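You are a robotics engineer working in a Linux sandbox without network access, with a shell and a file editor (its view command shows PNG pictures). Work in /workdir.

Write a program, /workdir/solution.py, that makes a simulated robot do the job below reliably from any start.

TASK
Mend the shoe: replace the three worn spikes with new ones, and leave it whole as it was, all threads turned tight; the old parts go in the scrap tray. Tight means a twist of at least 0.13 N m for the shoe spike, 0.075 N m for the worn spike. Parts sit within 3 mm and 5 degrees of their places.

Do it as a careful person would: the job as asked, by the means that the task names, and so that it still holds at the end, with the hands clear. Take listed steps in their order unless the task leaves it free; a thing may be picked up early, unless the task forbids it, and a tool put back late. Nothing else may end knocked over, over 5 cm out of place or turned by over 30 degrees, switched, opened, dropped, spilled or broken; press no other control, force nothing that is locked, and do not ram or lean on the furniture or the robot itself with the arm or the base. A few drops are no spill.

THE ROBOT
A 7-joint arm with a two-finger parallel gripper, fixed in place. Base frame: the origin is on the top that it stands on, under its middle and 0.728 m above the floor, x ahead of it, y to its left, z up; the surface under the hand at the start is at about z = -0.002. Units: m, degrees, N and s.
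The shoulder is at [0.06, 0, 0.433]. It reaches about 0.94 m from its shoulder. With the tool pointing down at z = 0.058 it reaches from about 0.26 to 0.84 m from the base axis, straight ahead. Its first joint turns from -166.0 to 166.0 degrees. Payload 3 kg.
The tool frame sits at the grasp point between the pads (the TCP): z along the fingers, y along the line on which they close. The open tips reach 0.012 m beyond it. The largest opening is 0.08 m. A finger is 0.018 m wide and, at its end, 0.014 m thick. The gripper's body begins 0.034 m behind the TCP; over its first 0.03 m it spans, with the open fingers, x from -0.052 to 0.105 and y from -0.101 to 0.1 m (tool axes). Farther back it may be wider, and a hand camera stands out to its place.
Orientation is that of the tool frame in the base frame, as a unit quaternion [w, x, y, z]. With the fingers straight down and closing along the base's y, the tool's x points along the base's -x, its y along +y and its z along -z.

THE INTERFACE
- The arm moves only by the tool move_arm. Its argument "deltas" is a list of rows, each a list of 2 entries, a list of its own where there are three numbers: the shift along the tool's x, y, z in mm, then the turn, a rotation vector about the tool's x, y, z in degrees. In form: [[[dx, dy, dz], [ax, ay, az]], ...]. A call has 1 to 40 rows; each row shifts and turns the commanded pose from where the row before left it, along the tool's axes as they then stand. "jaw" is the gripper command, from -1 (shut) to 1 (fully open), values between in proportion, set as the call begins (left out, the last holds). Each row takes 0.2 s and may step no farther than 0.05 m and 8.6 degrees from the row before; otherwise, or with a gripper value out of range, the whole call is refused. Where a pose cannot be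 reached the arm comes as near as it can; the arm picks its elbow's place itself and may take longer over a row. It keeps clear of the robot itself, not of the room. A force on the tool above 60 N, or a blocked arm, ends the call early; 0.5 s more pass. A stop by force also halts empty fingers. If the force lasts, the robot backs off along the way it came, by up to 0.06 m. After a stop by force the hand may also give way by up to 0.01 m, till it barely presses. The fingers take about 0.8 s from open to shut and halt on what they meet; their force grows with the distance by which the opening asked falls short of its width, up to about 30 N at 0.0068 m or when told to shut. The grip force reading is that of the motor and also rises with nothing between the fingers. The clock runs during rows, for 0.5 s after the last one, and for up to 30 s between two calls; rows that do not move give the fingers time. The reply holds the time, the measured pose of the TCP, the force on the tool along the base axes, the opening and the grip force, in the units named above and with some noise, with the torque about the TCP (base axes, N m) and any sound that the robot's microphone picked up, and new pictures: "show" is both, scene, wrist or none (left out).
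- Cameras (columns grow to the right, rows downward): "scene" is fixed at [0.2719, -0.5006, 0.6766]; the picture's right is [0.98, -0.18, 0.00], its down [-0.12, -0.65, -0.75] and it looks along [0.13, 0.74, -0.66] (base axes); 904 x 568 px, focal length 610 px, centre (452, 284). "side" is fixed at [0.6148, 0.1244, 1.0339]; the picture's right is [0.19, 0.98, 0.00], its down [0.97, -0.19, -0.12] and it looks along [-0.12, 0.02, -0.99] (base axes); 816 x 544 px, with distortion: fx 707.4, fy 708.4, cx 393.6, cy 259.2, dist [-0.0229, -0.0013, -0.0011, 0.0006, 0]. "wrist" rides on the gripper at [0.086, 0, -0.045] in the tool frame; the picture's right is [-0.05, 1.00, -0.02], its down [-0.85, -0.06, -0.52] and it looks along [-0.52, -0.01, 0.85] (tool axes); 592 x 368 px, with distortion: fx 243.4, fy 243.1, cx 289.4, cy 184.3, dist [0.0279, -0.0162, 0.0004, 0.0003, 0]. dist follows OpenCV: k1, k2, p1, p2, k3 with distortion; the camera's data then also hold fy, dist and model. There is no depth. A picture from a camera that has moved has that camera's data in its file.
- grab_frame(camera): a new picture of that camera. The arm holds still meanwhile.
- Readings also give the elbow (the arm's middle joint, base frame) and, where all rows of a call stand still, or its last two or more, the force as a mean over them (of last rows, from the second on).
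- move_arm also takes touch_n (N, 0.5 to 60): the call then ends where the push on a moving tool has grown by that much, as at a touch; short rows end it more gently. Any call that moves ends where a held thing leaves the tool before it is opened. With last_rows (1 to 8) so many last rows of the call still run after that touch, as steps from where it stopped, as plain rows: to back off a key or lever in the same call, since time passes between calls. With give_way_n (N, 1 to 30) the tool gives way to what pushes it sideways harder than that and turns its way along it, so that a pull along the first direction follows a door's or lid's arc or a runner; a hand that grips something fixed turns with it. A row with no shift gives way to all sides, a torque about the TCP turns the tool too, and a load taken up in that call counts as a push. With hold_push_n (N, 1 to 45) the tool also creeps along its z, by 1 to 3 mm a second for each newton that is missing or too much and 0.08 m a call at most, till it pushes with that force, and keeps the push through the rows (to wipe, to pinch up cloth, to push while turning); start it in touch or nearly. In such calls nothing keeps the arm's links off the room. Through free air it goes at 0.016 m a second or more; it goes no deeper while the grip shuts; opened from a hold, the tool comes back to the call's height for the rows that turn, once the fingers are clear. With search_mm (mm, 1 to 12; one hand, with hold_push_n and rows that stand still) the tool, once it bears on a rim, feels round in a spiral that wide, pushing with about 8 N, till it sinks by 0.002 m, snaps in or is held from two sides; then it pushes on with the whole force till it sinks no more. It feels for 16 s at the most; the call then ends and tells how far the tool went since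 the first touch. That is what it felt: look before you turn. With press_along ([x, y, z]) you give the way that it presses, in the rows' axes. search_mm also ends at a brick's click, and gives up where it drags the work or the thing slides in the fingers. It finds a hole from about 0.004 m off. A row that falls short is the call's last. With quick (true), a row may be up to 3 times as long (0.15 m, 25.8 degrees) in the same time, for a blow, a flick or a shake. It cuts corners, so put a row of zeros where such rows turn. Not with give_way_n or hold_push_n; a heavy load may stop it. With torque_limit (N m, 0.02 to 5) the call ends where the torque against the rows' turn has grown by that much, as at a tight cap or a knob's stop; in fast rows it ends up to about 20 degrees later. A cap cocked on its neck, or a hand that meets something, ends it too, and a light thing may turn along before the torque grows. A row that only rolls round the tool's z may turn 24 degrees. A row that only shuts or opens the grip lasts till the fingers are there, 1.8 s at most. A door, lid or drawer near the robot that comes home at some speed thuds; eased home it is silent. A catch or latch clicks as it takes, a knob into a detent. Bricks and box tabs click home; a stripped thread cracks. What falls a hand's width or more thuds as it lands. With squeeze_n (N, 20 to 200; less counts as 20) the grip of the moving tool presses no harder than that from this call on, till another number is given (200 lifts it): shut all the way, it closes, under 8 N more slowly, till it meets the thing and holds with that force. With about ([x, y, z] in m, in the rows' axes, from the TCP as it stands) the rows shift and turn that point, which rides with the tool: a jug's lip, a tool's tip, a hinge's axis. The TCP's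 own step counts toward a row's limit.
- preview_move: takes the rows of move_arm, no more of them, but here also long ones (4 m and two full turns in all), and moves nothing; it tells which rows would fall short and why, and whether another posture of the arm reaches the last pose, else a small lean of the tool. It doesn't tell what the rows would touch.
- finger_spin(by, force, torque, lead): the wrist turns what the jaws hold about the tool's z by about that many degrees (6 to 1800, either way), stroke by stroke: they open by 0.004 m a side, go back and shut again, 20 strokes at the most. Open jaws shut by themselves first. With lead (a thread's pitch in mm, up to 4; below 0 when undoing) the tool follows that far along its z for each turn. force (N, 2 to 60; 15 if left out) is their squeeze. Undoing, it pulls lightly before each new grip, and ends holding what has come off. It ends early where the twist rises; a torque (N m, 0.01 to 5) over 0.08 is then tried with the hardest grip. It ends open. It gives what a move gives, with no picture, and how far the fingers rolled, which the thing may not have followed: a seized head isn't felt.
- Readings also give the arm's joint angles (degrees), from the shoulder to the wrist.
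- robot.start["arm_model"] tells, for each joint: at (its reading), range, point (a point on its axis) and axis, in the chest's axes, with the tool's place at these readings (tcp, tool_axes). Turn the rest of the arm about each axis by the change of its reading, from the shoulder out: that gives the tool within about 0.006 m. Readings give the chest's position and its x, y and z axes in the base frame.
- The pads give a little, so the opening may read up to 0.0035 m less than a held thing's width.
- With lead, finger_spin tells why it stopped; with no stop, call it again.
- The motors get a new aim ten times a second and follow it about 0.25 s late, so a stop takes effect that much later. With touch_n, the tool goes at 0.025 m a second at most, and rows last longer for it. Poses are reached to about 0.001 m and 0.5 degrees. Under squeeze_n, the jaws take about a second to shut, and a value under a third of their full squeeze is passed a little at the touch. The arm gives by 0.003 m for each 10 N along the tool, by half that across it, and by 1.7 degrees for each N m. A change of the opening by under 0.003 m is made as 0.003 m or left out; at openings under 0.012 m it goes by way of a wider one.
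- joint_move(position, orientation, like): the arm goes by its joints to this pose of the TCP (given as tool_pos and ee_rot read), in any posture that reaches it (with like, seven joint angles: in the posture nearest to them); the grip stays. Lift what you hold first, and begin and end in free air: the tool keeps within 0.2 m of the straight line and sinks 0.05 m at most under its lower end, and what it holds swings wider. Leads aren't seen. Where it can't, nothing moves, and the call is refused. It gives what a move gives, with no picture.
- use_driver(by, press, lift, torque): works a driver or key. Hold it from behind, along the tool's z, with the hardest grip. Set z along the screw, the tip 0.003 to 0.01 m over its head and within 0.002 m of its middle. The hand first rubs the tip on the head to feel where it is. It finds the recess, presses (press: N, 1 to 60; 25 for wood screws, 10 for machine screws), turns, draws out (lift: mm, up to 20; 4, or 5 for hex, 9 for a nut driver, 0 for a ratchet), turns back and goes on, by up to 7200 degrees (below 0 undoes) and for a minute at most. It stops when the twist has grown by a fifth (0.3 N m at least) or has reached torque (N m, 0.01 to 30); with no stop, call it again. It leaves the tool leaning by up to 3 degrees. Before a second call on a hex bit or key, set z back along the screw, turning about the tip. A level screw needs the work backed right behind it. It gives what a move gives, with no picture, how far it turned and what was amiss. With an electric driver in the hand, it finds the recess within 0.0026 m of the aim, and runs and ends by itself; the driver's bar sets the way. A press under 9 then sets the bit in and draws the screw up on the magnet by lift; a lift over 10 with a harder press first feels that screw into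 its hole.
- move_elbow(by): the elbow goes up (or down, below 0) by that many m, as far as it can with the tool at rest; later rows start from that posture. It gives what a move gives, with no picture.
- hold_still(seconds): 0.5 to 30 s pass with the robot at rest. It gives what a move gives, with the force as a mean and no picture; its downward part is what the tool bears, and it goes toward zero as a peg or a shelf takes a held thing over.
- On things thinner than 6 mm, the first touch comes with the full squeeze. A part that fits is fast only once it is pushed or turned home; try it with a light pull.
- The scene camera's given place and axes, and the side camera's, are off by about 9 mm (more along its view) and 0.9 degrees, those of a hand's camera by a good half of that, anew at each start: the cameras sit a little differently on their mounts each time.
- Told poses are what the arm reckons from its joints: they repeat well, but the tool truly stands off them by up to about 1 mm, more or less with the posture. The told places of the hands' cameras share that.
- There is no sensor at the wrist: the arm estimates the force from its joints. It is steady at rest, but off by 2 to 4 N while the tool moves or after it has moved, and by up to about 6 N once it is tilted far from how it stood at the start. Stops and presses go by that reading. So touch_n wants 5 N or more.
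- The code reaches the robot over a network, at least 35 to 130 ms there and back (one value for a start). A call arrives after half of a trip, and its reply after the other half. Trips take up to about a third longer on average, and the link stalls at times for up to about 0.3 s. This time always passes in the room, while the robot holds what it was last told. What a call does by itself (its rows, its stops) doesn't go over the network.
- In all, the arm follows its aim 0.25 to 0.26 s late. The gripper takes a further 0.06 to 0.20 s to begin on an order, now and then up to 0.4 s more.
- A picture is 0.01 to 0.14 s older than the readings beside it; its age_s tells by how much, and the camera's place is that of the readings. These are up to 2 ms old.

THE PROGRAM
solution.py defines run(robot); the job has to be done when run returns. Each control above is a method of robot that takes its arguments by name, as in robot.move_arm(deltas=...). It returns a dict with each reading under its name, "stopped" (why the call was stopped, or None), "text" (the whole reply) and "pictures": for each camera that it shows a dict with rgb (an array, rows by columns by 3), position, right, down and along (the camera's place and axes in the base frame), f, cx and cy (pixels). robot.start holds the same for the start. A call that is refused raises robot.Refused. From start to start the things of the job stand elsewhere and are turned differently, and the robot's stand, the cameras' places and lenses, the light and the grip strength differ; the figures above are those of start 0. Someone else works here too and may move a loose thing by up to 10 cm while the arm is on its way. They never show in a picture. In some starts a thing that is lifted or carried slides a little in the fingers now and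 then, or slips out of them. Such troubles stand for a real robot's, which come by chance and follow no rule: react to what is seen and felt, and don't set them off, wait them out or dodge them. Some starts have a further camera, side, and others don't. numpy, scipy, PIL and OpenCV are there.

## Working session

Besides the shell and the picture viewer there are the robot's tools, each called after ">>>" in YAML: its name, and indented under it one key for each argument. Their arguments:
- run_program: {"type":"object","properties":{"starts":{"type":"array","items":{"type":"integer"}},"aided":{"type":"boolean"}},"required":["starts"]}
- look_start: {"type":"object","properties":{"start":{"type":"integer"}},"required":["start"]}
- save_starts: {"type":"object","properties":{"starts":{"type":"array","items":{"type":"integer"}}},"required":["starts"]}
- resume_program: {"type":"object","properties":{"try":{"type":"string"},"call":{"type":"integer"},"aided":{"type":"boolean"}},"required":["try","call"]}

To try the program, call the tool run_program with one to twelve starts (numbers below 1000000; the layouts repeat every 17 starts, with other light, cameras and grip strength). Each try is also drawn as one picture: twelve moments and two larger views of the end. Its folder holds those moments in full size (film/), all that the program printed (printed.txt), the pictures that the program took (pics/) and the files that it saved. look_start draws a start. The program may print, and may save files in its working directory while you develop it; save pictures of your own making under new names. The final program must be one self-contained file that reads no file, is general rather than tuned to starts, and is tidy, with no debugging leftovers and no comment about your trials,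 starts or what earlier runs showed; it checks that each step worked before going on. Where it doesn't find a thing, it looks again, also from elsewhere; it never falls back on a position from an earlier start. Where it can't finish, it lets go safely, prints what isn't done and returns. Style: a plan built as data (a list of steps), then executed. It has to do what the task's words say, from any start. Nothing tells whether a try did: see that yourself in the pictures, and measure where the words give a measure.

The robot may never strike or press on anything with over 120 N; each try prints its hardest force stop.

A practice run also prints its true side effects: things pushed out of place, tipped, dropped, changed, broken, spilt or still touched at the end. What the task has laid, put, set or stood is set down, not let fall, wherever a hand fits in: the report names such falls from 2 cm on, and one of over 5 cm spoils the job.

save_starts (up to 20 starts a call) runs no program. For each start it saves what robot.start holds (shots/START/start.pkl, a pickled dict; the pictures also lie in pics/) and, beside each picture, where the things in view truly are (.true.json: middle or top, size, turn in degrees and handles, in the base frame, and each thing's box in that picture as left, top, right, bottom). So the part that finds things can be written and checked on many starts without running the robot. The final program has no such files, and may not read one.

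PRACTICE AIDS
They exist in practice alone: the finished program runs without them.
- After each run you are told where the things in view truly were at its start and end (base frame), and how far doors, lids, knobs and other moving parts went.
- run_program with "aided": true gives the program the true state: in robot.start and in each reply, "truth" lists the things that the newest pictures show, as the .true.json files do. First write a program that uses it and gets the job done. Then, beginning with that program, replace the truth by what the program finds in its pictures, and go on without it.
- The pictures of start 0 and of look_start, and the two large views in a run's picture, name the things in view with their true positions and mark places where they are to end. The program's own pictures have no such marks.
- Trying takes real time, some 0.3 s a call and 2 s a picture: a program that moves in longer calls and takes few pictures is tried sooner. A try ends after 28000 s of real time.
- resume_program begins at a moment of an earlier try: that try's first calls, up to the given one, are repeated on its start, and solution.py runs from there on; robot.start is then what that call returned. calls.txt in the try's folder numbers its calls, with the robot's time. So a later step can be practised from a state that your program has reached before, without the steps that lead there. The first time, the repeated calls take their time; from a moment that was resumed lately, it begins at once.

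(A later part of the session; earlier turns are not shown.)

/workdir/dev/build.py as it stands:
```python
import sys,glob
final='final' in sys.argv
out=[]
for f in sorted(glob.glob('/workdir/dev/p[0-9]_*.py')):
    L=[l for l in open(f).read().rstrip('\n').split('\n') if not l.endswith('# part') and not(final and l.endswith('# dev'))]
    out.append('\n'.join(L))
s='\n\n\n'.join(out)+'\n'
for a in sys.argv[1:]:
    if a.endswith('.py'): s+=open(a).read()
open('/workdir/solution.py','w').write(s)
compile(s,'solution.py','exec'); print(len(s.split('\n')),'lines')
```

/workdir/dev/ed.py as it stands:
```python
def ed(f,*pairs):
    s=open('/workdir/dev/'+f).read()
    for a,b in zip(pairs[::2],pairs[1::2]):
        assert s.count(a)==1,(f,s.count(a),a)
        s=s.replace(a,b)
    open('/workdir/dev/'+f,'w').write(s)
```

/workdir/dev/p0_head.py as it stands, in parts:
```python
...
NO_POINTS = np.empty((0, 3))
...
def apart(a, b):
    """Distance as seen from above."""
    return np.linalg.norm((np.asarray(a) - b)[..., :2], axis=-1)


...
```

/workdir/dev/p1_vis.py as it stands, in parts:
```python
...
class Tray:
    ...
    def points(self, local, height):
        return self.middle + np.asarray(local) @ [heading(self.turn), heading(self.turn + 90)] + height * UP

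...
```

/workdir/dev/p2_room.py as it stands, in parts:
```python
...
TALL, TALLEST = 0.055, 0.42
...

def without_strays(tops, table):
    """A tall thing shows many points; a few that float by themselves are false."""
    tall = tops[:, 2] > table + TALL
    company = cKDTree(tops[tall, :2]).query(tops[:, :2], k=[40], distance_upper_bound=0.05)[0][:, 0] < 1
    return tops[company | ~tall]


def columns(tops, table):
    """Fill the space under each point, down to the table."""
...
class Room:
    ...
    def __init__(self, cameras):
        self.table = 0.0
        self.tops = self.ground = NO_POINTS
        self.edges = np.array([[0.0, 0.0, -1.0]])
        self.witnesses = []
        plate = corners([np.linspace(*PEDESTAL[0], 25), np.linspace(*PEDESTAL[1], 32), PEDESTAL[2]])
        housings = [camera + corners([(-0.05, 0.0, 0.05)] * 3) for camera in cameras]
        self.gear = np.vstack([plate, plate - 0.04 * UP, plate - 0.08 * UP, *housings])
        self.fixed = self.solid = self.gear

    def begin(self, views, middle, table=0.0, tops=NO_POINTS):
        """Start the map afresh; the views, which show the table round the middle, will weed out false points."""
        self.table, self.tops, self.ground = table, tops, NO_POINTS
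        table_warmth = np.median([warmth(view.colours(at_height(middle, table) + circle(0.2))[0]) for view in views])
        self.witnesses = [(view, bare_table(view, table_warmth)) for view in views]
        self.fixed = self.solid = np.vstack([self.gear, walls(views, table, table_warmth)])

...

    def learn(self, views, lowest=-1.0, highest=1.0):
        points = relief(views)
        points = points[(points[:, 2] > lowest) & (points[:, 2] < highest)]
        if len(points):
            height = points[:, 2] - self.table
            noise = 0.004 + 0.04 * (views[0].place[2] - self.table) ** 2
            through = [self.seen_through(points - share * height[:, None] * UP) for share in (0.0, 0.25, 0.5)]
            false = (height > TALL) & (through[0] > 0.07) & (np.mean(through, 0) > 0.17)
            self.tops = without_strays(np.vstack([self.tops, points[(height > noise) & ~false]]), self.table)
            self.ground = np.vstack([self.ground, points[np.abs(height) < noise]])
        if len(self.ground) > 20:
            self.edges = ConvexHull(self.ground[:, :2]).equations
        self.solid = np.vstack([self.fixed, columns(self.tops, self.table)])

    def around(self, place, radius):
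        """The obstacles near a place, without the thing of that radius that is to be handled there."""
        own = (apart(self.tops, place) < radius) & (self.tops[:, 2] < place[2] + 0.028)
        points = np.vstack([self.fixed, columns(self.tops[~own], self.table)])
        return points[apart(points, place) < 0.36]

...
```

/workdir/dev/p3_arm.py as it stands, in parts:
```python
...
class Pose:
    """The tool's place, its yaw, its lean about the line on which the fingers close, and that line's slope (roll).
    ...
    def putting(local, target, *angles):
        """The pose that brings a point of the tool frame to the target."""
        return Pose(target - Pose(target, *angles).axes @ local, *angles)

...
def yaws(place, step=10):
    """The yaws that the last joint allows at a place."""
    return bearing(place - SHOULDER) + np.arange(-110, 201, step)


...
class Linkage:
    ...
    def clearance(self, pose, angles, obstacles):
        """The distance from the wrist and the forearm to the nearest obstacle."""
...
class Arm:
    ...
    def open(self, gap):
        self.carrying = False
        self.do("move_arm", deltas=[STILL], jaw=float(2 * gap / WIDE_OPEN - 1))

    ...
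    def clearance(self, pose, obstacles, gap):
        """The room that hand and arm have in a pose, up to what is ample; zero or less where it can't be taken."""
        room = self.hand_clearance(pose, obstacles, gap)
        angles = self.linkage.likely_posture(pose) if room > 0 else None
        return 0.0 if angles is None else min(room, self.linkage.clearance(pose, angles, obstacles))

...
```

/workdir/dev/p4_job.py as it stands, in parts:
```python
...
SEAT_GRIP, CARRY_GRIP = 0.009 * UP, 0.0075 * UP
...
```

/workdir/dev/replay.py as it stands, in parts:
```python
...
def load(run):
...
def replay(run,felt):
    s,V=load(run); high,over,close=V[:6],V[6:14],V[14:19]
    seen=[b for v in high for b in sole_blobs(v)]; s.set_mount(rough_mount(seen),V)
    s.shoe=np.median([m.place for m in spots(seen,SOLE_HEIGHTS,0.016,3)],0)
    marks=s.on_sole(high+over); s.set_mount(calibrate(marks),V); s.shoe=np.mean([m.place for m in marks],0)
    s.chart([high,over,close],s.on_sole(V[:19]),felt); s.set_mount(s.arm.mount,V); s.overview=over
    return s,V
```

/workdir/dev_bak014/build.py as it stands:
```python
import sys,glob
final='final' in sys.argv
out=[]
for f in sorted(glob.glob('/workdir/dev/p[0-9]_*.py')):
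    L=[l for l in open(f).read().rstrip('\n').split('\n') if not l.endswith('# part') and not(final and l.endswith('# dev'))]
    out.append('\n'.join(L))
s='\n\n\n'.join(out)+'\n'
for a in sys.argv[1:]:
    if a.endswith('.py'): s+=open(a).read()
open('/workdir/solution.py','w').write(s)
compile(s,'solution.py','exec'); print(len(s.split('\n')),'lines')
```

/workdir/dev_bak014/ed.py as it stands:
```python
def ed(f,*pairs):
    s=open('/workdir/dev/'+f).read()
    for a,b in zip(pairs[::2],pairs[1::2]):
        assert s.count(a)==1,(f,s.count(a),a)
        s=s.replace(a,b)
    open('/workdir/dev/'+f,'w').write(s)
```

View /workdir/view/m.png

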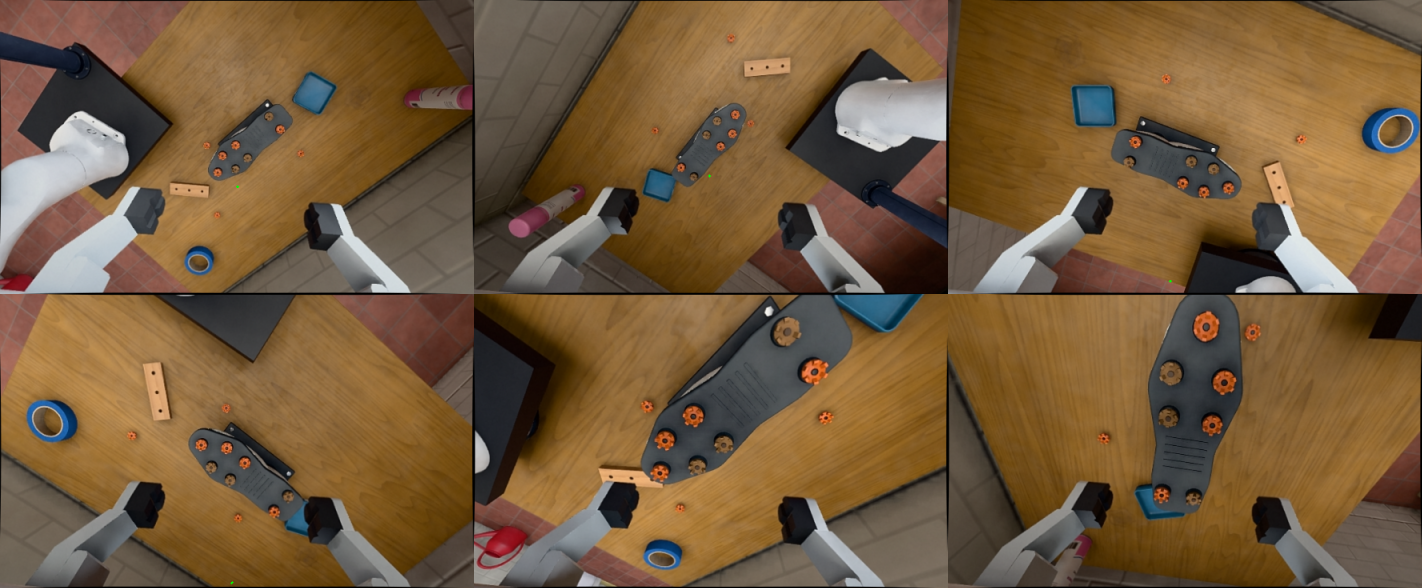

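```bash
cd /workdir/dev; cat > t54.py <<'EOF'
from p4_job import *
import glob,pickle,sys
from scipy.sparse.csgraph import connected_components
for f in sorted(glob.glob('../runs/0[23]*/room.pkl')):
    R=pickle.load(open(f,'rb'))
    if len(R['seats'])<7 or len(R['tops'])<1000: continue
    T=R['tops']; c=np.mean(R['seats'],0); P=T[T[:,2]>R['table']+TALL]; tr=cKDTree(P)
    near=(apart(P,c)<0.42)&~((P[:,0]<0.2)&(np.abs(P[:,1])<0.25))
    keep=tr.query(P,k=[40],distance_upper_bound=0.05)[0][:,0]<1
    G=P[near&~keep]; out=[]
    if len(G):
        t=cKDTree(G); n,lab=connected_components(t.sparse_distance_matrix(t,0.03))
        for k in range(n):
            Q=G[lab==k]; under=P[keep&(apart(P,Q.mean(0))<0.035)]
            out.append(f'drop {len(Q)} d{apart(Q.mean(0),c):.2f} z{Q[:,2].max():.2f} over {under[:,2].max(initial=0):.2f}')
    K=P[near&keep]; u,cnt=np.unique(np.round(K/0.006),axis=0,return_counts=True); u*=0.006; t=cKDTree(u); n,lab=connected_components(t.sparse_distance_matrix(t,0.04))
    for k in range(n):
        Q=u[lab==k]
        if cnt[lab==k].sum()<250:
            under=K[(apart(K,Q.mean(0))<0.05)&(K[:,2]<Q[:,2].min()-0.02)]
            out.append(f'KEPT {cnt[lab==k].sum()} d{apart(Q.mean(0),c):.2f} z{Q[:,2].max():.2f} under {len(under)}')
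    S=K[np.min([apart(K,x) for x in R['seats']+[c]],0)<0.06]
    if S[:,2].max()-c[2]>0.022: out.append(f'OVER SOLE {S[:,2].max()-c[2]:.3f} n{(S[:,2]-c[2]>0.022).sum()}')
    if out: print(f.split('/')[-2].replace('_start',' '),' | '.join(out))
    else: print('.',end='')
EOF
PYTHONPATH=.:$PYTHONPATH timeout 500 python t54.py
```

```text
...024 38 drop 13 d0.38 z0.22 over 0.19 | drop 36 d0.38 z0.28 over 0.19 | KEPT 3 d0.38 z0.19 under 1890
024 39 KEPT 107 d0.13 z0.08 under 0
024 40 KEPT 153 d0.12 z0.08 under 0
...024 47 drop 6 d0.19 z0.05 over 0.00
....028 2014 drop 2 d0.08 z0.07 over 0.14
..028 2041 drop 9 d0.07 z0.06 over 0.16
028 2048 KEPT 61 d0.09 z0.06 under 0
.028 2059 drop 11 d0.08 z0.06 over 0.14 | KEPT 8 d0.04 z0.05 under 0
028 37 KEPT 53 d0.18 z0.26 under 1903 | KEPT 90 d0.19 z0.32 under 1953 | KEPT 241 d0.19 z0.21 under 52 | KEPT 51 d0.21 z0.10 under 0
.......030 4001 KEPT 126 d0.00 z0.07 under 0
.030 4005 drop 15 d0.22 z0.26 over 0.32 | KEPT 222 d0.23 z0.32 under 944
030 4008 drop 7 d0.28 z0.05 over 0.00 | drop 1 d0.19 z0.06 over 0.00
030 4009 drop 26 d0.22 z0.24 over 0.00
...031 4003 drop 1 d0.09 z0.06 over 0.14
031 4006 KEPT 66 d0.11 z0.08 under 0
.....031 4014 KEPT 141 d0.13 z0.05 under 0
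031 4015 drop 24 d0.20 z0.07 over 0.32 | KEPT 109 d0.20 z0.20 under 0
```

```bash
cd /workdir/dev; cat > /tmp/e.py <<'EOF'
from ed import ed
ed('p2_room.py',
'''def without_strays(tops, table):
    """A tall thing shows many points; a few that float by themselves are false."""
    tall = tops[:, 2] > table + TALL
    company = cKDTree(tops[tall, :2]).query(tops[:, :2], k=[40], distance_upper_bound=0.05)[0][:, 0] < 1
    return tops[company | ~tall]


''','',
'''        self.tops = self.ground = NO_POINTS
''','''        self.sole = self.tops = self.ground = NO_POINTS
''',
'''table=0.0, tops=NO_POINTS):''','''table=0.0, sole=NO_POINTS):''',
'''        self.table, self.tops, self.ground = table, tops, NO_POINTS
''','''        self.table, self.sole, self.tops, self.ground = table, sole, sole, NO_POINTS
''',
'''    def learn(self, views,''','''    def without_strays(self, tops):
        """A tall thing shows many points; a few that float by themselves, or over the shoe, are false."""
        off_shoe = cKDTree(columns(self.sole, self.table)).query(tops, distance_upper_bound=0.038)[0] > 1
        tall = off_shoe & (tops[:, 2] > self.table + TALL)
        company = cKDTree(tops[tall, :2]).query(tops[:, :2], k=[40], distance_upper_bound=0.05)[0][:, 0] < 1
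        return tops[company | ~tall]

    def learn(self, views,''',
'''without_strays(np.vstack([self.tops, points[(height > noise) & ~false]]), self.table)''','''self.without_strays(np.vstack([self.tops, points[(height > noise) & ~false]]))''')
EOF
PYTHONPATH=.:$PYTHONPATH python /tmp/e.py
cat > t53.py <<'EOF'
from replay import *
s,V=replay('035_start6011',0.1387); room=s.room
G=room.tops[(apart(room.tops,s.shoe)<0.25)&(room.tops[:,2]>s.shoe[2]+0.02)]
print('high points near the shoe:',len(G))
for seat in s.seats: print(seat.round(3),min(s.arm.clearance(Pose.putting(SEAT_GRIP,seat,y),room.around(seat,0.06),0.032) for y in yaws(seat)[3:-3]))
EOF
PYTHONPATH=.:$PYTHONPATH timeout 400 python t53.py | tail -8 | cut -c1-200; python - <<'EOF'
import re
L=[l.split() for l in open('/workdir/runs/035_start6015/calls.txt')]
print([ (l[0],l[1]) for a,l in zip(L,L[1:]) if l[3]=='finger_spin'][::3])
print([l for l in L if len(l)>4][:12])
EOF
```

```text
high points near the shoe: 0
[0.393 0.435 0.139] 0.025
[0.332 0.316 0.139] 0.025
[0.326 0.267 0.139] 0.025
[0.35  0.218 0.139] 0.025
[0.345 0.439 0.138] 0.025
[0.384 0.311 0.138] 0.025
[0.382 0.262 0.138] 0.025
[('112', '217.2'), ('221', '381.0'), ('227', '422.9'), ('242', '472.9'), ('386', '688.8'), ('405', '753.6'), ('582', '1028.2'), ('599', '1082.8'), ('614', '1131.6'), ('638', '1190.8')]
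[]
```

View /workdir/runs/035_start6015/film.png

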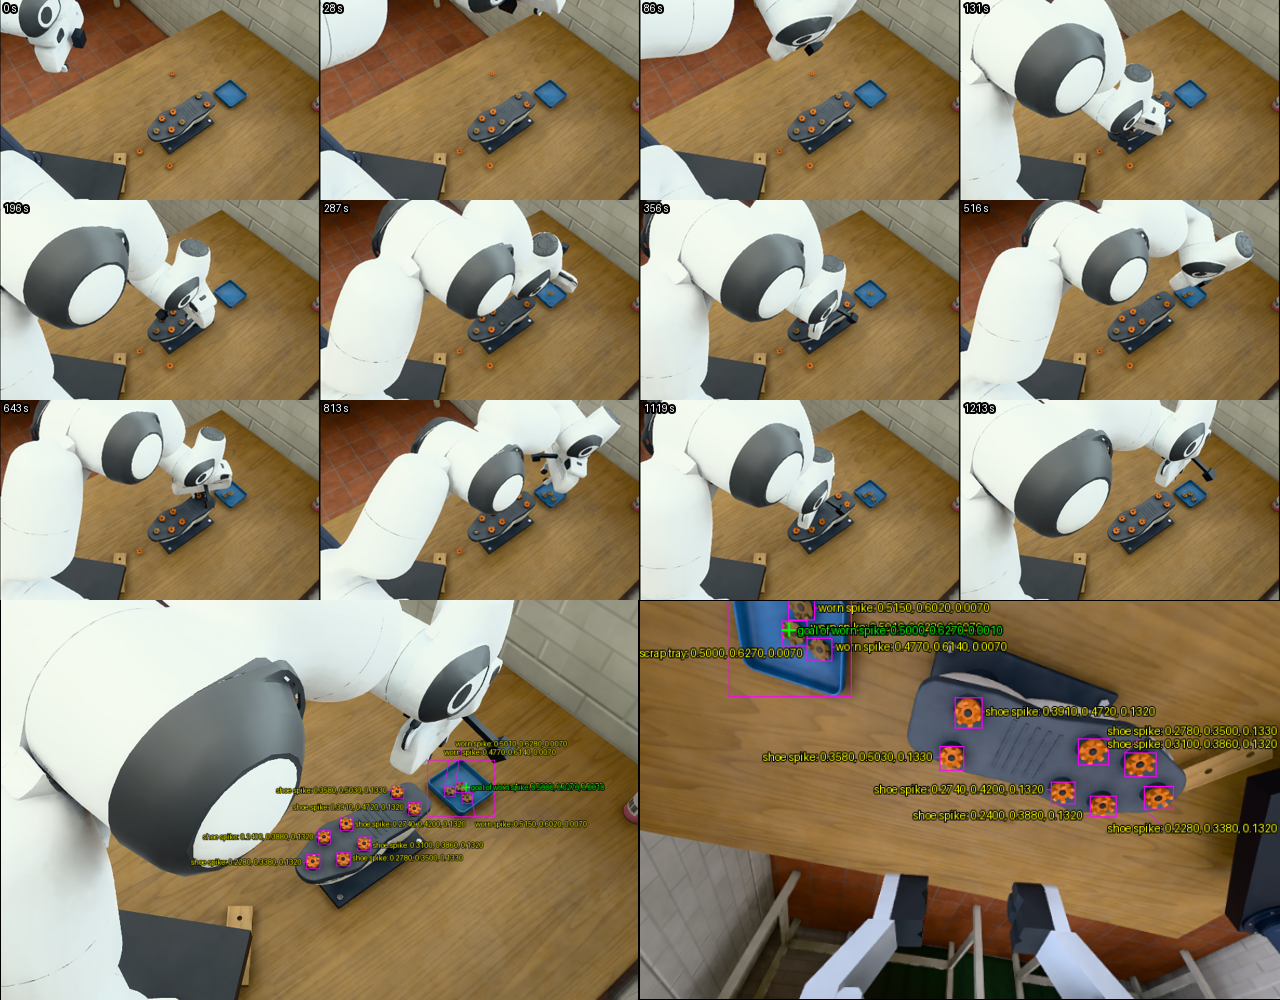

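```bash
cd /workdir/dev && python build.py final && awk 'length>120' ../solution.py | head; wc -l ../solution.py; grep -nE 'log\(|DEV|true\(|truth|open\(|pickle|imwrite|\.save\(' ../solution.py | head -20; diff final_v3.py ../solution.py; python -c "import ast;ast.parse(open('/workdir/solution.py').read());print('ok')"
```

```text
1628 lines
1627 ../solution.py
157:    traits = np.column_stack([np.log(rgb.reshape(-1, 3) / 100 + 0.15), np.ones(cover.size)])
218:    ratio = cv2.GaussianBlur(np.log((view.rgb + 20) / (before + 20)), (0, 0), 1.5)
223:        return np.log(sample(rgb, pixels) + 20).std(0).sum()
844:    def open(self, gap):
1201:        self.arm.open(0.0)
1356:        self.arm.open(self.opening)
1367:                self.arm.open(self.opening)
1379:        self.arm.open(self.opening)
1383:        self.arm.open(self.opening)
1414:        self.arm.open(self.opening)
1474:            self.arm.open(gap)
1540:        self.arm.open(self.opening)
575,581d574
< def without_strays(tops, table):
<     """A tall thing shows many points; a few that float by themselves are false."""
<     tall = tops[:, 2] > table + TALL
<     company = cKDTree(tops[tall, :2]).query(tops[:, :2], k=[40], distance_upper_bound=0.05)[0][:, 0] < 1
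<     return tops[company | ~tall]
< 
< 
596c589
<         self.tops = self.ground = NO_POINTS
---
>         self.sole = self.tops = self.ground = NO_POINTS
604c597
<     def begin(self, views, middle, table=0.0, tops=NO_POINTS):
---
>     def begin(self, views, middle, table=0.0, sole=NO_POINTS):
606c599
<         self.table, self.tops, self.ground = table, tops, NO_POINTS
---
>         self.table, self.sole, self.tops, self.ground = table, sole, sole, NO_POINTS
620a614,620
>     def without_strays(self, tops):
>         """A tall thing shows many points; a few that float by themselves, or over the shoe, are false."""
>         off_shoe = cKDTree(columns(self.sole, self.table)).query(tops, distance_upper_bound=0.038)[0] > 1
>         tall = off_shoe & (tops[:, 2] > self.table + TALL)
>         company = cKDTree(tops[tall, :2]).query(tops[:, :2], k=[40], distance_upper_bound=0.05)[0][:, 0] < 1
>         return tops[company | ~tall]
> 
629c629
<             self.tops = without_strays(np.vstack([self.tops, points[(height > noise) & ~false]]), self.table)
---
>             self.tops = self.without_strays(np.vstack([self.tops, points[(height > noise) & ~false]]))
ok
```

```bash
cd /workdir && sed -n 1,420p solution.py
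```

```text
"""Mend the shoe: unscrew the worn spikes, lay them in the scrap tray and screw new ones in.

Lengths are in metres and angles in degrees. A spike's place is the middle of its head.
"""
import heapq
from collections import namedtuple
from contextlib import suppress
from dataclasses import dataclass, replace
from functools import cached_property, partial
from itertools import chain, combinations, islice, product

import cv2
import numpy as np
from scipy.optimize import least_squares
from scipy.spatial import ConvexHull, cKDTree
from scipy.spatial.transform import Rotation
from scipy.special import expit

UP = np.array([0.0, 0.0, 1.0])
SHOULDER = np.array([0.06, 0.0, 0.433])
NO_POINTS = np.empty((0, 3))


class Trouble(Exception):
    """A step did not work out."""


class Stuck(Trouble):
    """The arm met something or fell short of its place."""


class Slipped(Trouble):
    """The fingers lost what they held."""


def heading(degrees):
    return np.array([np.cos(np.radians(degrees)), np.sin(np.radians(degrees)), 0.0])


def bearing(vector):
    return np.degrees(np.arctan2(vector[1], vector[0]))


def at_height(point, z):
    return np.array([point[0], point[1], z])


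def apart(a, b):
    """Distance as seen from above."""
    return np.linalg.norm((np.asarray(a) - b)[..., :2], axis=-1)


def angle_between(a, b):
    return np.degrees(np.arccos(np.clip(np.dot(a, b), -1, 1)))


def circle(radius, z=0.0, count=18):
    return np.array([radius * heading(360 * i / count) + z * UP for i in range(count)])


def corners(box):
    return np.array(list(product(*box)))


# ---------------------------------------------------------------- pictures

USUAL_RADIUS = 0.0115
USUAL_SOLE_HEIGHT = 0.14
SOLE_HEIGHTS = 0.03, 0.26
MOUNT_SPREAD = np.array([0.004, 0.004, 0.006, 0.008, 0.008, 0.008])


class View:
    """An undistorted picture with the place and axes (right, down, along) of its camera."""

    def __init__(self, picture, mount=(0.0,) * 6, pose=None):
        self.pose = pose
        self.f = picture["f"]
        self.lens = np.array([[self.f, 0, picture["cx"]], [0, picture.get("fy", self.f), picture["cy"]], [0, 0, 1]])
        self.rgb = np.asarray(picture["rgb"], np.float32)
        self.usable = np.ones(self.rgb.shape[:2], np.uint8)
        if "dist" in picture:
            distortion = np.asarray(picture["dist"], float)
            self.rgb, self.usable = (cv2.undistort(image, self.lens, distortion) for image in (self.rgb, self.usable))
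        self.size = self.rgb.shape[1::-1]
        self.told_place = np.asarray(picture["position"], float)
        self.told_turn = Rotation.from_matrix(np.column_stack([picture[k] for k in ("right", "down", "along")]))
        self.correct(mount)

    def correct(self, mount):
        """Apply the error of the camera's mount: a shift and a turn in its own axes."""
        self.place = self.told_place + self.told_turn.apply(mount[:3])
        self.axes = (self.told_turn * Rotation.from_rotvec(mount[3:])).as_matrix()

    def hide(self, body):
        cv2.fillConvexPoly(self.usable, cv2.convexHull(self.pixel(body).astype(np.int32)), 0)

    def depth(self, points):
        return (points - self.place) @ self.axes[:, 2]

    def pixel(self, points):
        seen = (points - self.place) @ self.axes @ self.lens.T
        return seen[..., :2] / np.maximum(seen[..., 2:], 1e-4)

    def ray(self, pixels):
        pixels = np.asarray(pixels, float)
        rays = np.concatenate([pixels, np.ones_like(pixels[..., :1])], -1) @ np.linalg.inv(self.lens).T @ self.axes.T
        return rays / np.linalg.norm(rays, axis=-1, keepdims=True)

    def on_level(self, pixels, z):
        rays = self.ray(pixels)
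        return self.place + rays * ((z - self.place[2]) / np.minimum(rays[..., 2], -1e-3))[..., None]

    def from_level(self, z):
        """The homography that takes (x, y) on a level plane to pixels."""
        return self.lens @ self.axes.T @ np.column_stack([[1, 0, 0], [0, 1, 0], z * UP - self.place])

    def nearest_in_line(self, point, expected, trust=(1.0, 1.0, 1.0)):
        """Of all places that look like the point, the nearest to one whose x, y and z are trusted so much."""
        ray = self.ray(self.pixel(point))
        return point + ray * ((trust * ray) @ (expected - point)) / ((trust * ray) @ ray)

    def patch(self, pixel, half):
        return cv2.getRectSubPix(self.rgb, (2 * half + 1,) * 2, tuple(np.clip(pixel, 0, self.size).tolist()))

    def colours(self, points):
        """The colours seen at points in the room, and which of them are in plain view."""
        pixels = self.pixel(points)
        within = np.all((pixels >= 0) & (pixels < self.size), axis=1)
        return sample(self.rgb, pixels), within & (sample(self.usable, pixels) > 0)


def sample(image, pixels):
    batches = np.array_split(np.asarray(pixels, np.float32), 1 + len(pixels) // 30000)
    return np.concatenate([cv2.remap(image, batch[None], None, cv2.INTER_LINEAR, borderMode=cv2.BORDER_REPLICATE)[0]
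                           for batch in batches])


def warmth(rgb):
    """High on orange and tan, near zero on grey, below zero on blue."""
    return (rgb[..., 0] - rgb[..., 2]) / (rgb[..., 0] + rgb[..., 2] + 25)


def orangeness(rgb):
    """High on bright orange alone."""
    red, green, blue = np.moveaxis(rgb, -1, 0)
    return (red - 0.8 * green - 0.2 * blue) / (red + green + 130)


def vividness(rgb):
    """Sets orange off from wood, in light and shade alike."""
    return (rgb[..., 0] - rgb[..., 1]) / (rgb[..., 0] + rgb[..., 1] + 40) + 0.5 * warmth(rgb)


def belonging(rgb, cover):
    """How well each pixel's colour fits in with the covered pixels rather than the others, from 0 to 1."""
    traits = np.column_stack([np.log(rgb.reshape(-1, 3) / 100 + 0.15), np.ones(cover.size)])
    weights, damping = np.zeros(4), 2e-5 * cover.size
    for _ in range(8):
        share = expit(traits @ weights)
        bend = traits.T * (share * (1 - share)) @ traits + damping * np.eye(4)
        weights += np.linalg.solve(bend, traits.T @ (cover.ravel() - share) - damping * weights)
    return expit(traits @ weights).reshape(cover.shape)


def outlines(image, level):
    """The outer borders of the patches that lie above a level, each with its area."""
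    found, _ = cv2.findContours((image > level).astype(np.uint8), cv2.RETR_LIST, cv2.CHAIN_APPROX_NONE)
    areas = [-cv2.contourArea(outline, oriented=True) for outline in found]
    return [(outline[:, 0], area) for outline, area in zip(found, areas) if area >= 12]


# ---------------------------------------------------------------- spikes from afar

Blob = namedtuple("Blob", "view pixel radius inside around")


def blobs(view, image, levels, z, contrast):
    """Patches of a spike's size, were they at height z, in which the image exceeds its surroundings."""
    image = cv2.GaussianBlur(image, (0, 0), 0.7)
    round_about = circle(1.0, count=24)[:, :2]
    found = []
    for level in levels:
        for outline, area in outlines(image, level):
            middle, reach = cv2.minEnclosingCircle(outline)
            size = np.sqrt(area / np.pi) + 0.5
            if size < 0.68 * reach:
                continue
            inner, outer = middle + 0.7 * (outline - middle), middle + (1.15 * reach + 2) * round_about
            high, low = np.median(sample(image, inner)), np.median(sample(image, outer))
            if high < low + contrast or outer.min() < -2 or np.any(outer.max(0) > np.add(view.size, 1)):
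                continue
            if 0.6 < size * view.depth(view.on_level(middle, z)) / (view.f * USUAL_RADIUS) < 1.45:
                colours = (np.median(sample(view.rgb, pixels), 0) for pixels in (inner, outer))
                found.append((abs(level - (high + low) / 2), Blob(view, outline.mean(0), size, *colours)))
    kept = []
    for _, blob in sorted(found, key=lambda entry: entry[0]):
        if all(np.linalg.norm(blob.pixel - other.pixel) > other.radius for other in kept):
            kept.append(blob)
    return kept


def sole_blobs(view, z=USUAL_SOLE_HEIGHT):
    """Spikes of either colour against the grey sole."""
    return [blob for blob in blobs(view, warmth(view.rgb), np.arange(0.0, 0.45, 0.05), z, 0.17)
            if warmth(blob.around) < 0.14 and warmth(blob.inside) > 0.12]


def orange_blobs(view, z, least):
    return [blob for blob in blobs(view, orangeness(view.rgb), np.arange(0.065, 0.3, 0.015), z, 0.033)
            if orangeness(blob.inside) > least]


def new_blobs(view, earlier, z):
    """Patches of a spike's size, were they at height z, that an earlier picture from the same place lacks."""
    to_earlier = earlier.from_level(z) @ np.linalg.inv(view.from_level(z))
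    before = cv2.warpPerspective(earlier.rgb, to_earlier, view.size, flags=cv2.INTER_LINEAR | cv2.WARP_INVERSE_MAP)
    ratio = cv2.GaussianBlur(np.log((view.rgb + 20) / (before + 20)), (0, 0), 1.5)
    change = np.linalg.norm(ratio - np.median(ratio, (0, 1)), axis=2) * view.usable

    def contrast(rgb, blob):
        pixels = blob.pixel + blob.radius * corners([np.linspace(-1.2, 1.2, 13)] * 2)
        return np.log(sample(rgb, pixels) + 20).std(0).sum()

    return [blob for blob in blobs(view, change, np.geomspace(0.06, 1.0, 14), z, 0.07)
            if contrast(view.rgb, blob) > contrast(before, blob)]


def button(blob):
    """The pixel of the dark button in a spike's middle."""
    half = int(1.2 * blob.radius) + 2
    red = cv2.resize(blob.view.patch(blob.pixel, half)[..., 0], None, fx=5, fy=5, interpolation=cv2.INTER_CUBIC)
    width = 2 * int(2.2 * blob.radius) + 1
    dip = cv2.morphologyEx(red, cv2.MORPH_BLACKHAT, cv2.getStructuringElement(cv2.MORPH_ELLIPSE, (width, width)))
    offsets = (np.indices(dip.shape)[::-1].transpose(1, 2, 0) - 2) / 5 - half
    smooth = cv2.GaussianBlur(dip, (0, 0), 0.7 * blob.radius) * (np.linalg.norm(offsets, axis=2) < 0.45 * blob.radius)
    middle = offsets.reshape(-1, 2)[smooth.argmax()]
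    for _ in range(3):
        near = np.linalg.norm(offsets - middle, axis=2) < 0.4 * blob.radius
        weight = np.clip(dip[near] / max(dip[near].max(), 1e-6) - 0.35, 1e-9, 0.4)
        middle = weight @ offsets[near] / weight.sum()
    return blob.pixel + middle


@dataclass(eq=False)
class Spot:
    """A point in the room with the blobs that show it."""
    place: np.ndarray
    blobs: list

    @property
    def orangeness(self):
        return np.median([orangeness(blob.inside) for blob in self.blobs])

    @property
    def radius(self):
        return np.median([blob.radius * blob.view.depth(self.place) / blob.view.f for blob in self.blobs])

    def centred(self):
        """The place by the spike's button, which a partly hidden outline doesn't put off."""
        origins = np.array([blob.view.place for blob in self.blobs])
        rays = np.array([blob.view.ray(button(blob)) for blob in self.blobs])
        while len(rays) >= 3:
            place = crossing(origins, rays)
            misses = np.linalg.norm(np.cross(place - origins, rays), axis=1)
            if misses.max() < 0.001:
                return place
            origins, rays = (np.delete(rows, misses.argmax(), 0) for rows in (origins, rays))
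        return self.place


def crossing(origins, rays):
    """The point nearest to a bundle of rays; leading axes hold several bundles."""
    across = np.eye(3) - rays[..., :, None] * rays[..., None, :]
    return np.linalg.solve(across.sum(-3) + 1e-9 * np.eye(3), (across @ origins[..., None]).sum(-3))[..., 0]


def spots(seen, heights, tolerance, least):
    """The points within a range of heights on which the blobs of at least so many views agree, surest first."""
    numbers = np.unique([id(blob.view) for blob in seen], return_inverse=True)[1]
    pairs = [[i, j] for i, j in combinations(range(len(seen)), 2) if numbers[i] != numbers[j]]
    if not pairs:
        return []
    origins = np.array([blob.view.place for blob in seen])
    rays = np.array([blob.view.ray(blob.pixel) for blob in seen])
    points = crossing(origins[pairs], rays[pairs])
    gaps = np.linalg.norm(np.cross(points[:, None] - origins[pairs], rays[pairs]), axis=2).sum(1)
    points = points[(points[:, 2] > heights[0]) & (points[:, 2] < heights[1]) & (gaps < tolerance)]
    misses = np.linalg.norm(np.cross(points[:, None] - origins, rays), axis=2) / tolerance
    votes = np.where(misses < 1, 1 - 0.5 * misses, 0)
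    of_view = [np.flatnonzero(numbers == number) for number in np.unique(numbers)]
    found = []
    while len(points):
        best = votes[sum(votes[:, group].max(1) for group in of_view).argmax()]
        members = [group[best[group].argmax()] for group in of_view if best[group].any()]
        if len(members) < least:
            break
        spot = Spot(crossing(origins[members], rays[members]), [seen[i] for i in members])
        if all(apart(spot.place, other.place) > 1.5 * USUAL_RADIUS for other in found):
            found.append(spot)
        votes[:, members] = 0
    return found


def rough_mount(seen):
    """Of a few sideways turns of the wrist camera, the one with which the blobs on the sole agree best."""
    def agreement(mount):
        for view in {blob.view for blob in seen}:
            view.correct(mount)
        return sum(len(spot.blobs) ** 2 for spot in spots(seen, SOLE_HEIGHTS, 0.007, 3))

    return max((turn * np.eye(6)[4] for turn in sorted(np.linspace(-0.04, 0.04, 11), key=abs)), key=agreement)


def calibrate(marks, felt_height=None):
    """The wrist camera's mount error, from the buttons of spikes seen from many sides.

    The marks' places are refined along with it; felt_height is that of the first mark, where it is known by touch.
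    """
    seen = {}
    for number, mark in enumerate(marks):
        for blob in mark.blobs:
            if blob.view.ray(blob.pixel)[2] < -0.7:
                seen.setdefault(blob.view, []).append([number, *button(blob)])
    seen = {view: np.array(rows) for view, rows in seen.items()}
    guess = np.concatenate([np.zeros(6)] + [mark.place for mark in marks])

    def misses(unknowns):
        mount, places = unknowns[:6], unknowns[6:].reshape(-1, 3)
        errors = [0.3 * mount / MOUNT_SPREAD, unknowns - guess]
        if felt_height is not None:
            errors.append([(places[0, 2] - felt_height) / 0.0007])
        for view, rows in seen.items():
            view.correct(mount)
            off = (view.pixel(places[rows[:, 0].astype(int)]) - rows[:, 1:]).ravel()
            errors.append(off / (1 + 4 * off ** 2) ** 0.3)
        return np.concatenate(errors)

    best = least_squares(misses, guess, x_scale=0.001, max_nfev=25).x
    for mark, place in zip(marks, best[6:].reshape(-1, 3)):
        mark.place = place
    return best[:6]


# ---------------------------------------------------------------- a new spike from close by

# The parts of a new spike in units of its radius, each with 1 where it is orange.
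HEAD_TOP, STEM_END = 0.385, 0.865
STEM = np.vstack([circle(0.33, -STEM_END), circle(0.33, -0.43)]), 1
DISC = np.vstack([circle(1.0, -0.43), circle(1.0, -0.22), circle(0.8, -0.08)]), 1
LUG = [[r, side * half_width, z] for side in (-1, 1)
       for r, half_width, z in ((0.49, 0.2, -0.15), (0.98, 0.2, -0.2), (0.84, 0.15, 0.42), (1.01, 0.15, 0.34))]
CROWN = [(Rotation.from_euler("z", a, degrees=True).apply(LUG), 1) for a in range(0, 360, 60)]
CROWN.append((np.vstack([circle(0.21, -0.1), circle(0.21, 0.15)]), 0))
# A spike rests on its stem, on stem and rim, on its side or on its lugs.
RESTING_TILTS = 0, 28, 90, 180


class Match(namedtuple("Match", "likeness place axes")):
    @property
    def axis(self):
        return self.axes[:, 2]

    @property
    def unsteadiness(self):
        return min(25, *np.abs(angle_between(self.axis, UP) - np.array(RESTING_TILTS)))


def drawing(view, place, axes, radius, pixel, half):
    """Where a new spike would show orange in the patch round a pixel."""
    canvas = np.zeros((4 * (2 * half + 1),) * 2, np.uint8)
    eye = (view.place - place) @ axes
    crown = sorted(CROWN, key=lambda part: part[0].mean(0)[:2] @ eye[:2])
    for points, shade in [STEM, DISC, *crown] if eye[2] > 0 else [*crown, DISC, STEM]:
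        drawn = 4 * (view.pixel(place + radius * points @ axes.T) - pixel + half) + 1.5
        cv2.fillConvexPoly(canvas, cv2.convexHull((16 * drawn).astype(np.int32)), 255 * shade, shift=4)
    small = cv2.resize(canvas, None, fx=0.25, fy=0.25, interpolation=cv2.INTER_AREA)
    return cv2.GaussianBlur(small.astype(np.float32) / 255, (0, 0), 0.8)


def match(view, guess, radius, resting):
    """The place and axes of the new spike, resting or held, that the view shows near a guessed place."""
    pixel, size = view.pixel(guess), view.f * radius / view.depth(guess)
    half, slack = int(1.45 * size), int(0.7 * size)
    vivid = vividness(view.patch(pixel, half + slack))
    top = np.percentile(vivid, 93)
    vivid = np.clip(vivid, 0.4 * top, top)
    tries = []
    for tilt, spin in product(range(0, 181, 15), range(0, 60, 15)):
        for way in np.linspace(0, 360, 1 + int(21 * np.sin(np.radians(tilt))), endpoint=False):
            axes = Rotation.from_euler("ZYZ", [way, tilt, spin], degrees=True).as_matrix()
            scores = cv2.matchTemplate(vivid, drawing(view, guess, axes, radius, pixel, half), cv2.TM_CCOEFF_NORMED)
            _, score, _, corner = cv2.minMaxLoc(scores)
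            place = view.place + view.ray(pixel + corner - slack) * np.linalg.norm(guess - view.place)
            tries.append(Match(score, place, axes))
    tries.sort(key=lambda fit: -fit.likeness)
    straight = UP if resting else -view.pose.axes[:, 2]
    rough = tries[:3] + [fit for fit in tries[3:] if angle_between(fit.axis, straight) < 12][:1]
    best = max((refine(view, fit.place, fit.axes, radius, half) for fit in rough), key=lambda fit: fit.likeness)
    # A spike has the same outline when mirrored in depth; only from the side of its lugs is the dark button seen.
    ray = view.ray(view.pixel(best.place))
    twin = refine(view, best.place, (best.axes - 2 * np.outer(ray, ray @ best.axes)) * [1, -1, 1], radius, half)
    front, back = sorted([best, twin], key=lambda fit: fit.axis @ ray)
    middle, disc = (view.colours(front.place + radius * points @ front.axes.T)[0][:, 0]
                    for points in (circle(0.12, 0.1), circle(0.6, -0.1)))
    darkness = 0.65 - middle.min() / (np.median(disc) + 1)
    lead = front.likeness - back.likeness + 0.05 * darkness - 0.002 * resting * (front.unsteadiness - back.unsteadiness)
    return front if lead > 0 else back


def refine(view, place, axes, radius, half):
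    """Shift and turn the drawn spike until it covers the orange in the picture."""
    pixel = view.pixel(place)
    ray = view.ray(pixel)

    def moved(step):
        return place + 0.0003 * (step[:3] + 4 * ray * (ray @ step[:3])), cv2.Rodrigues(0.04 * step[3:])[0] @ axes

    def drawn(step):
        return drawing(view, *moved(step), radius, pixel, half)
```

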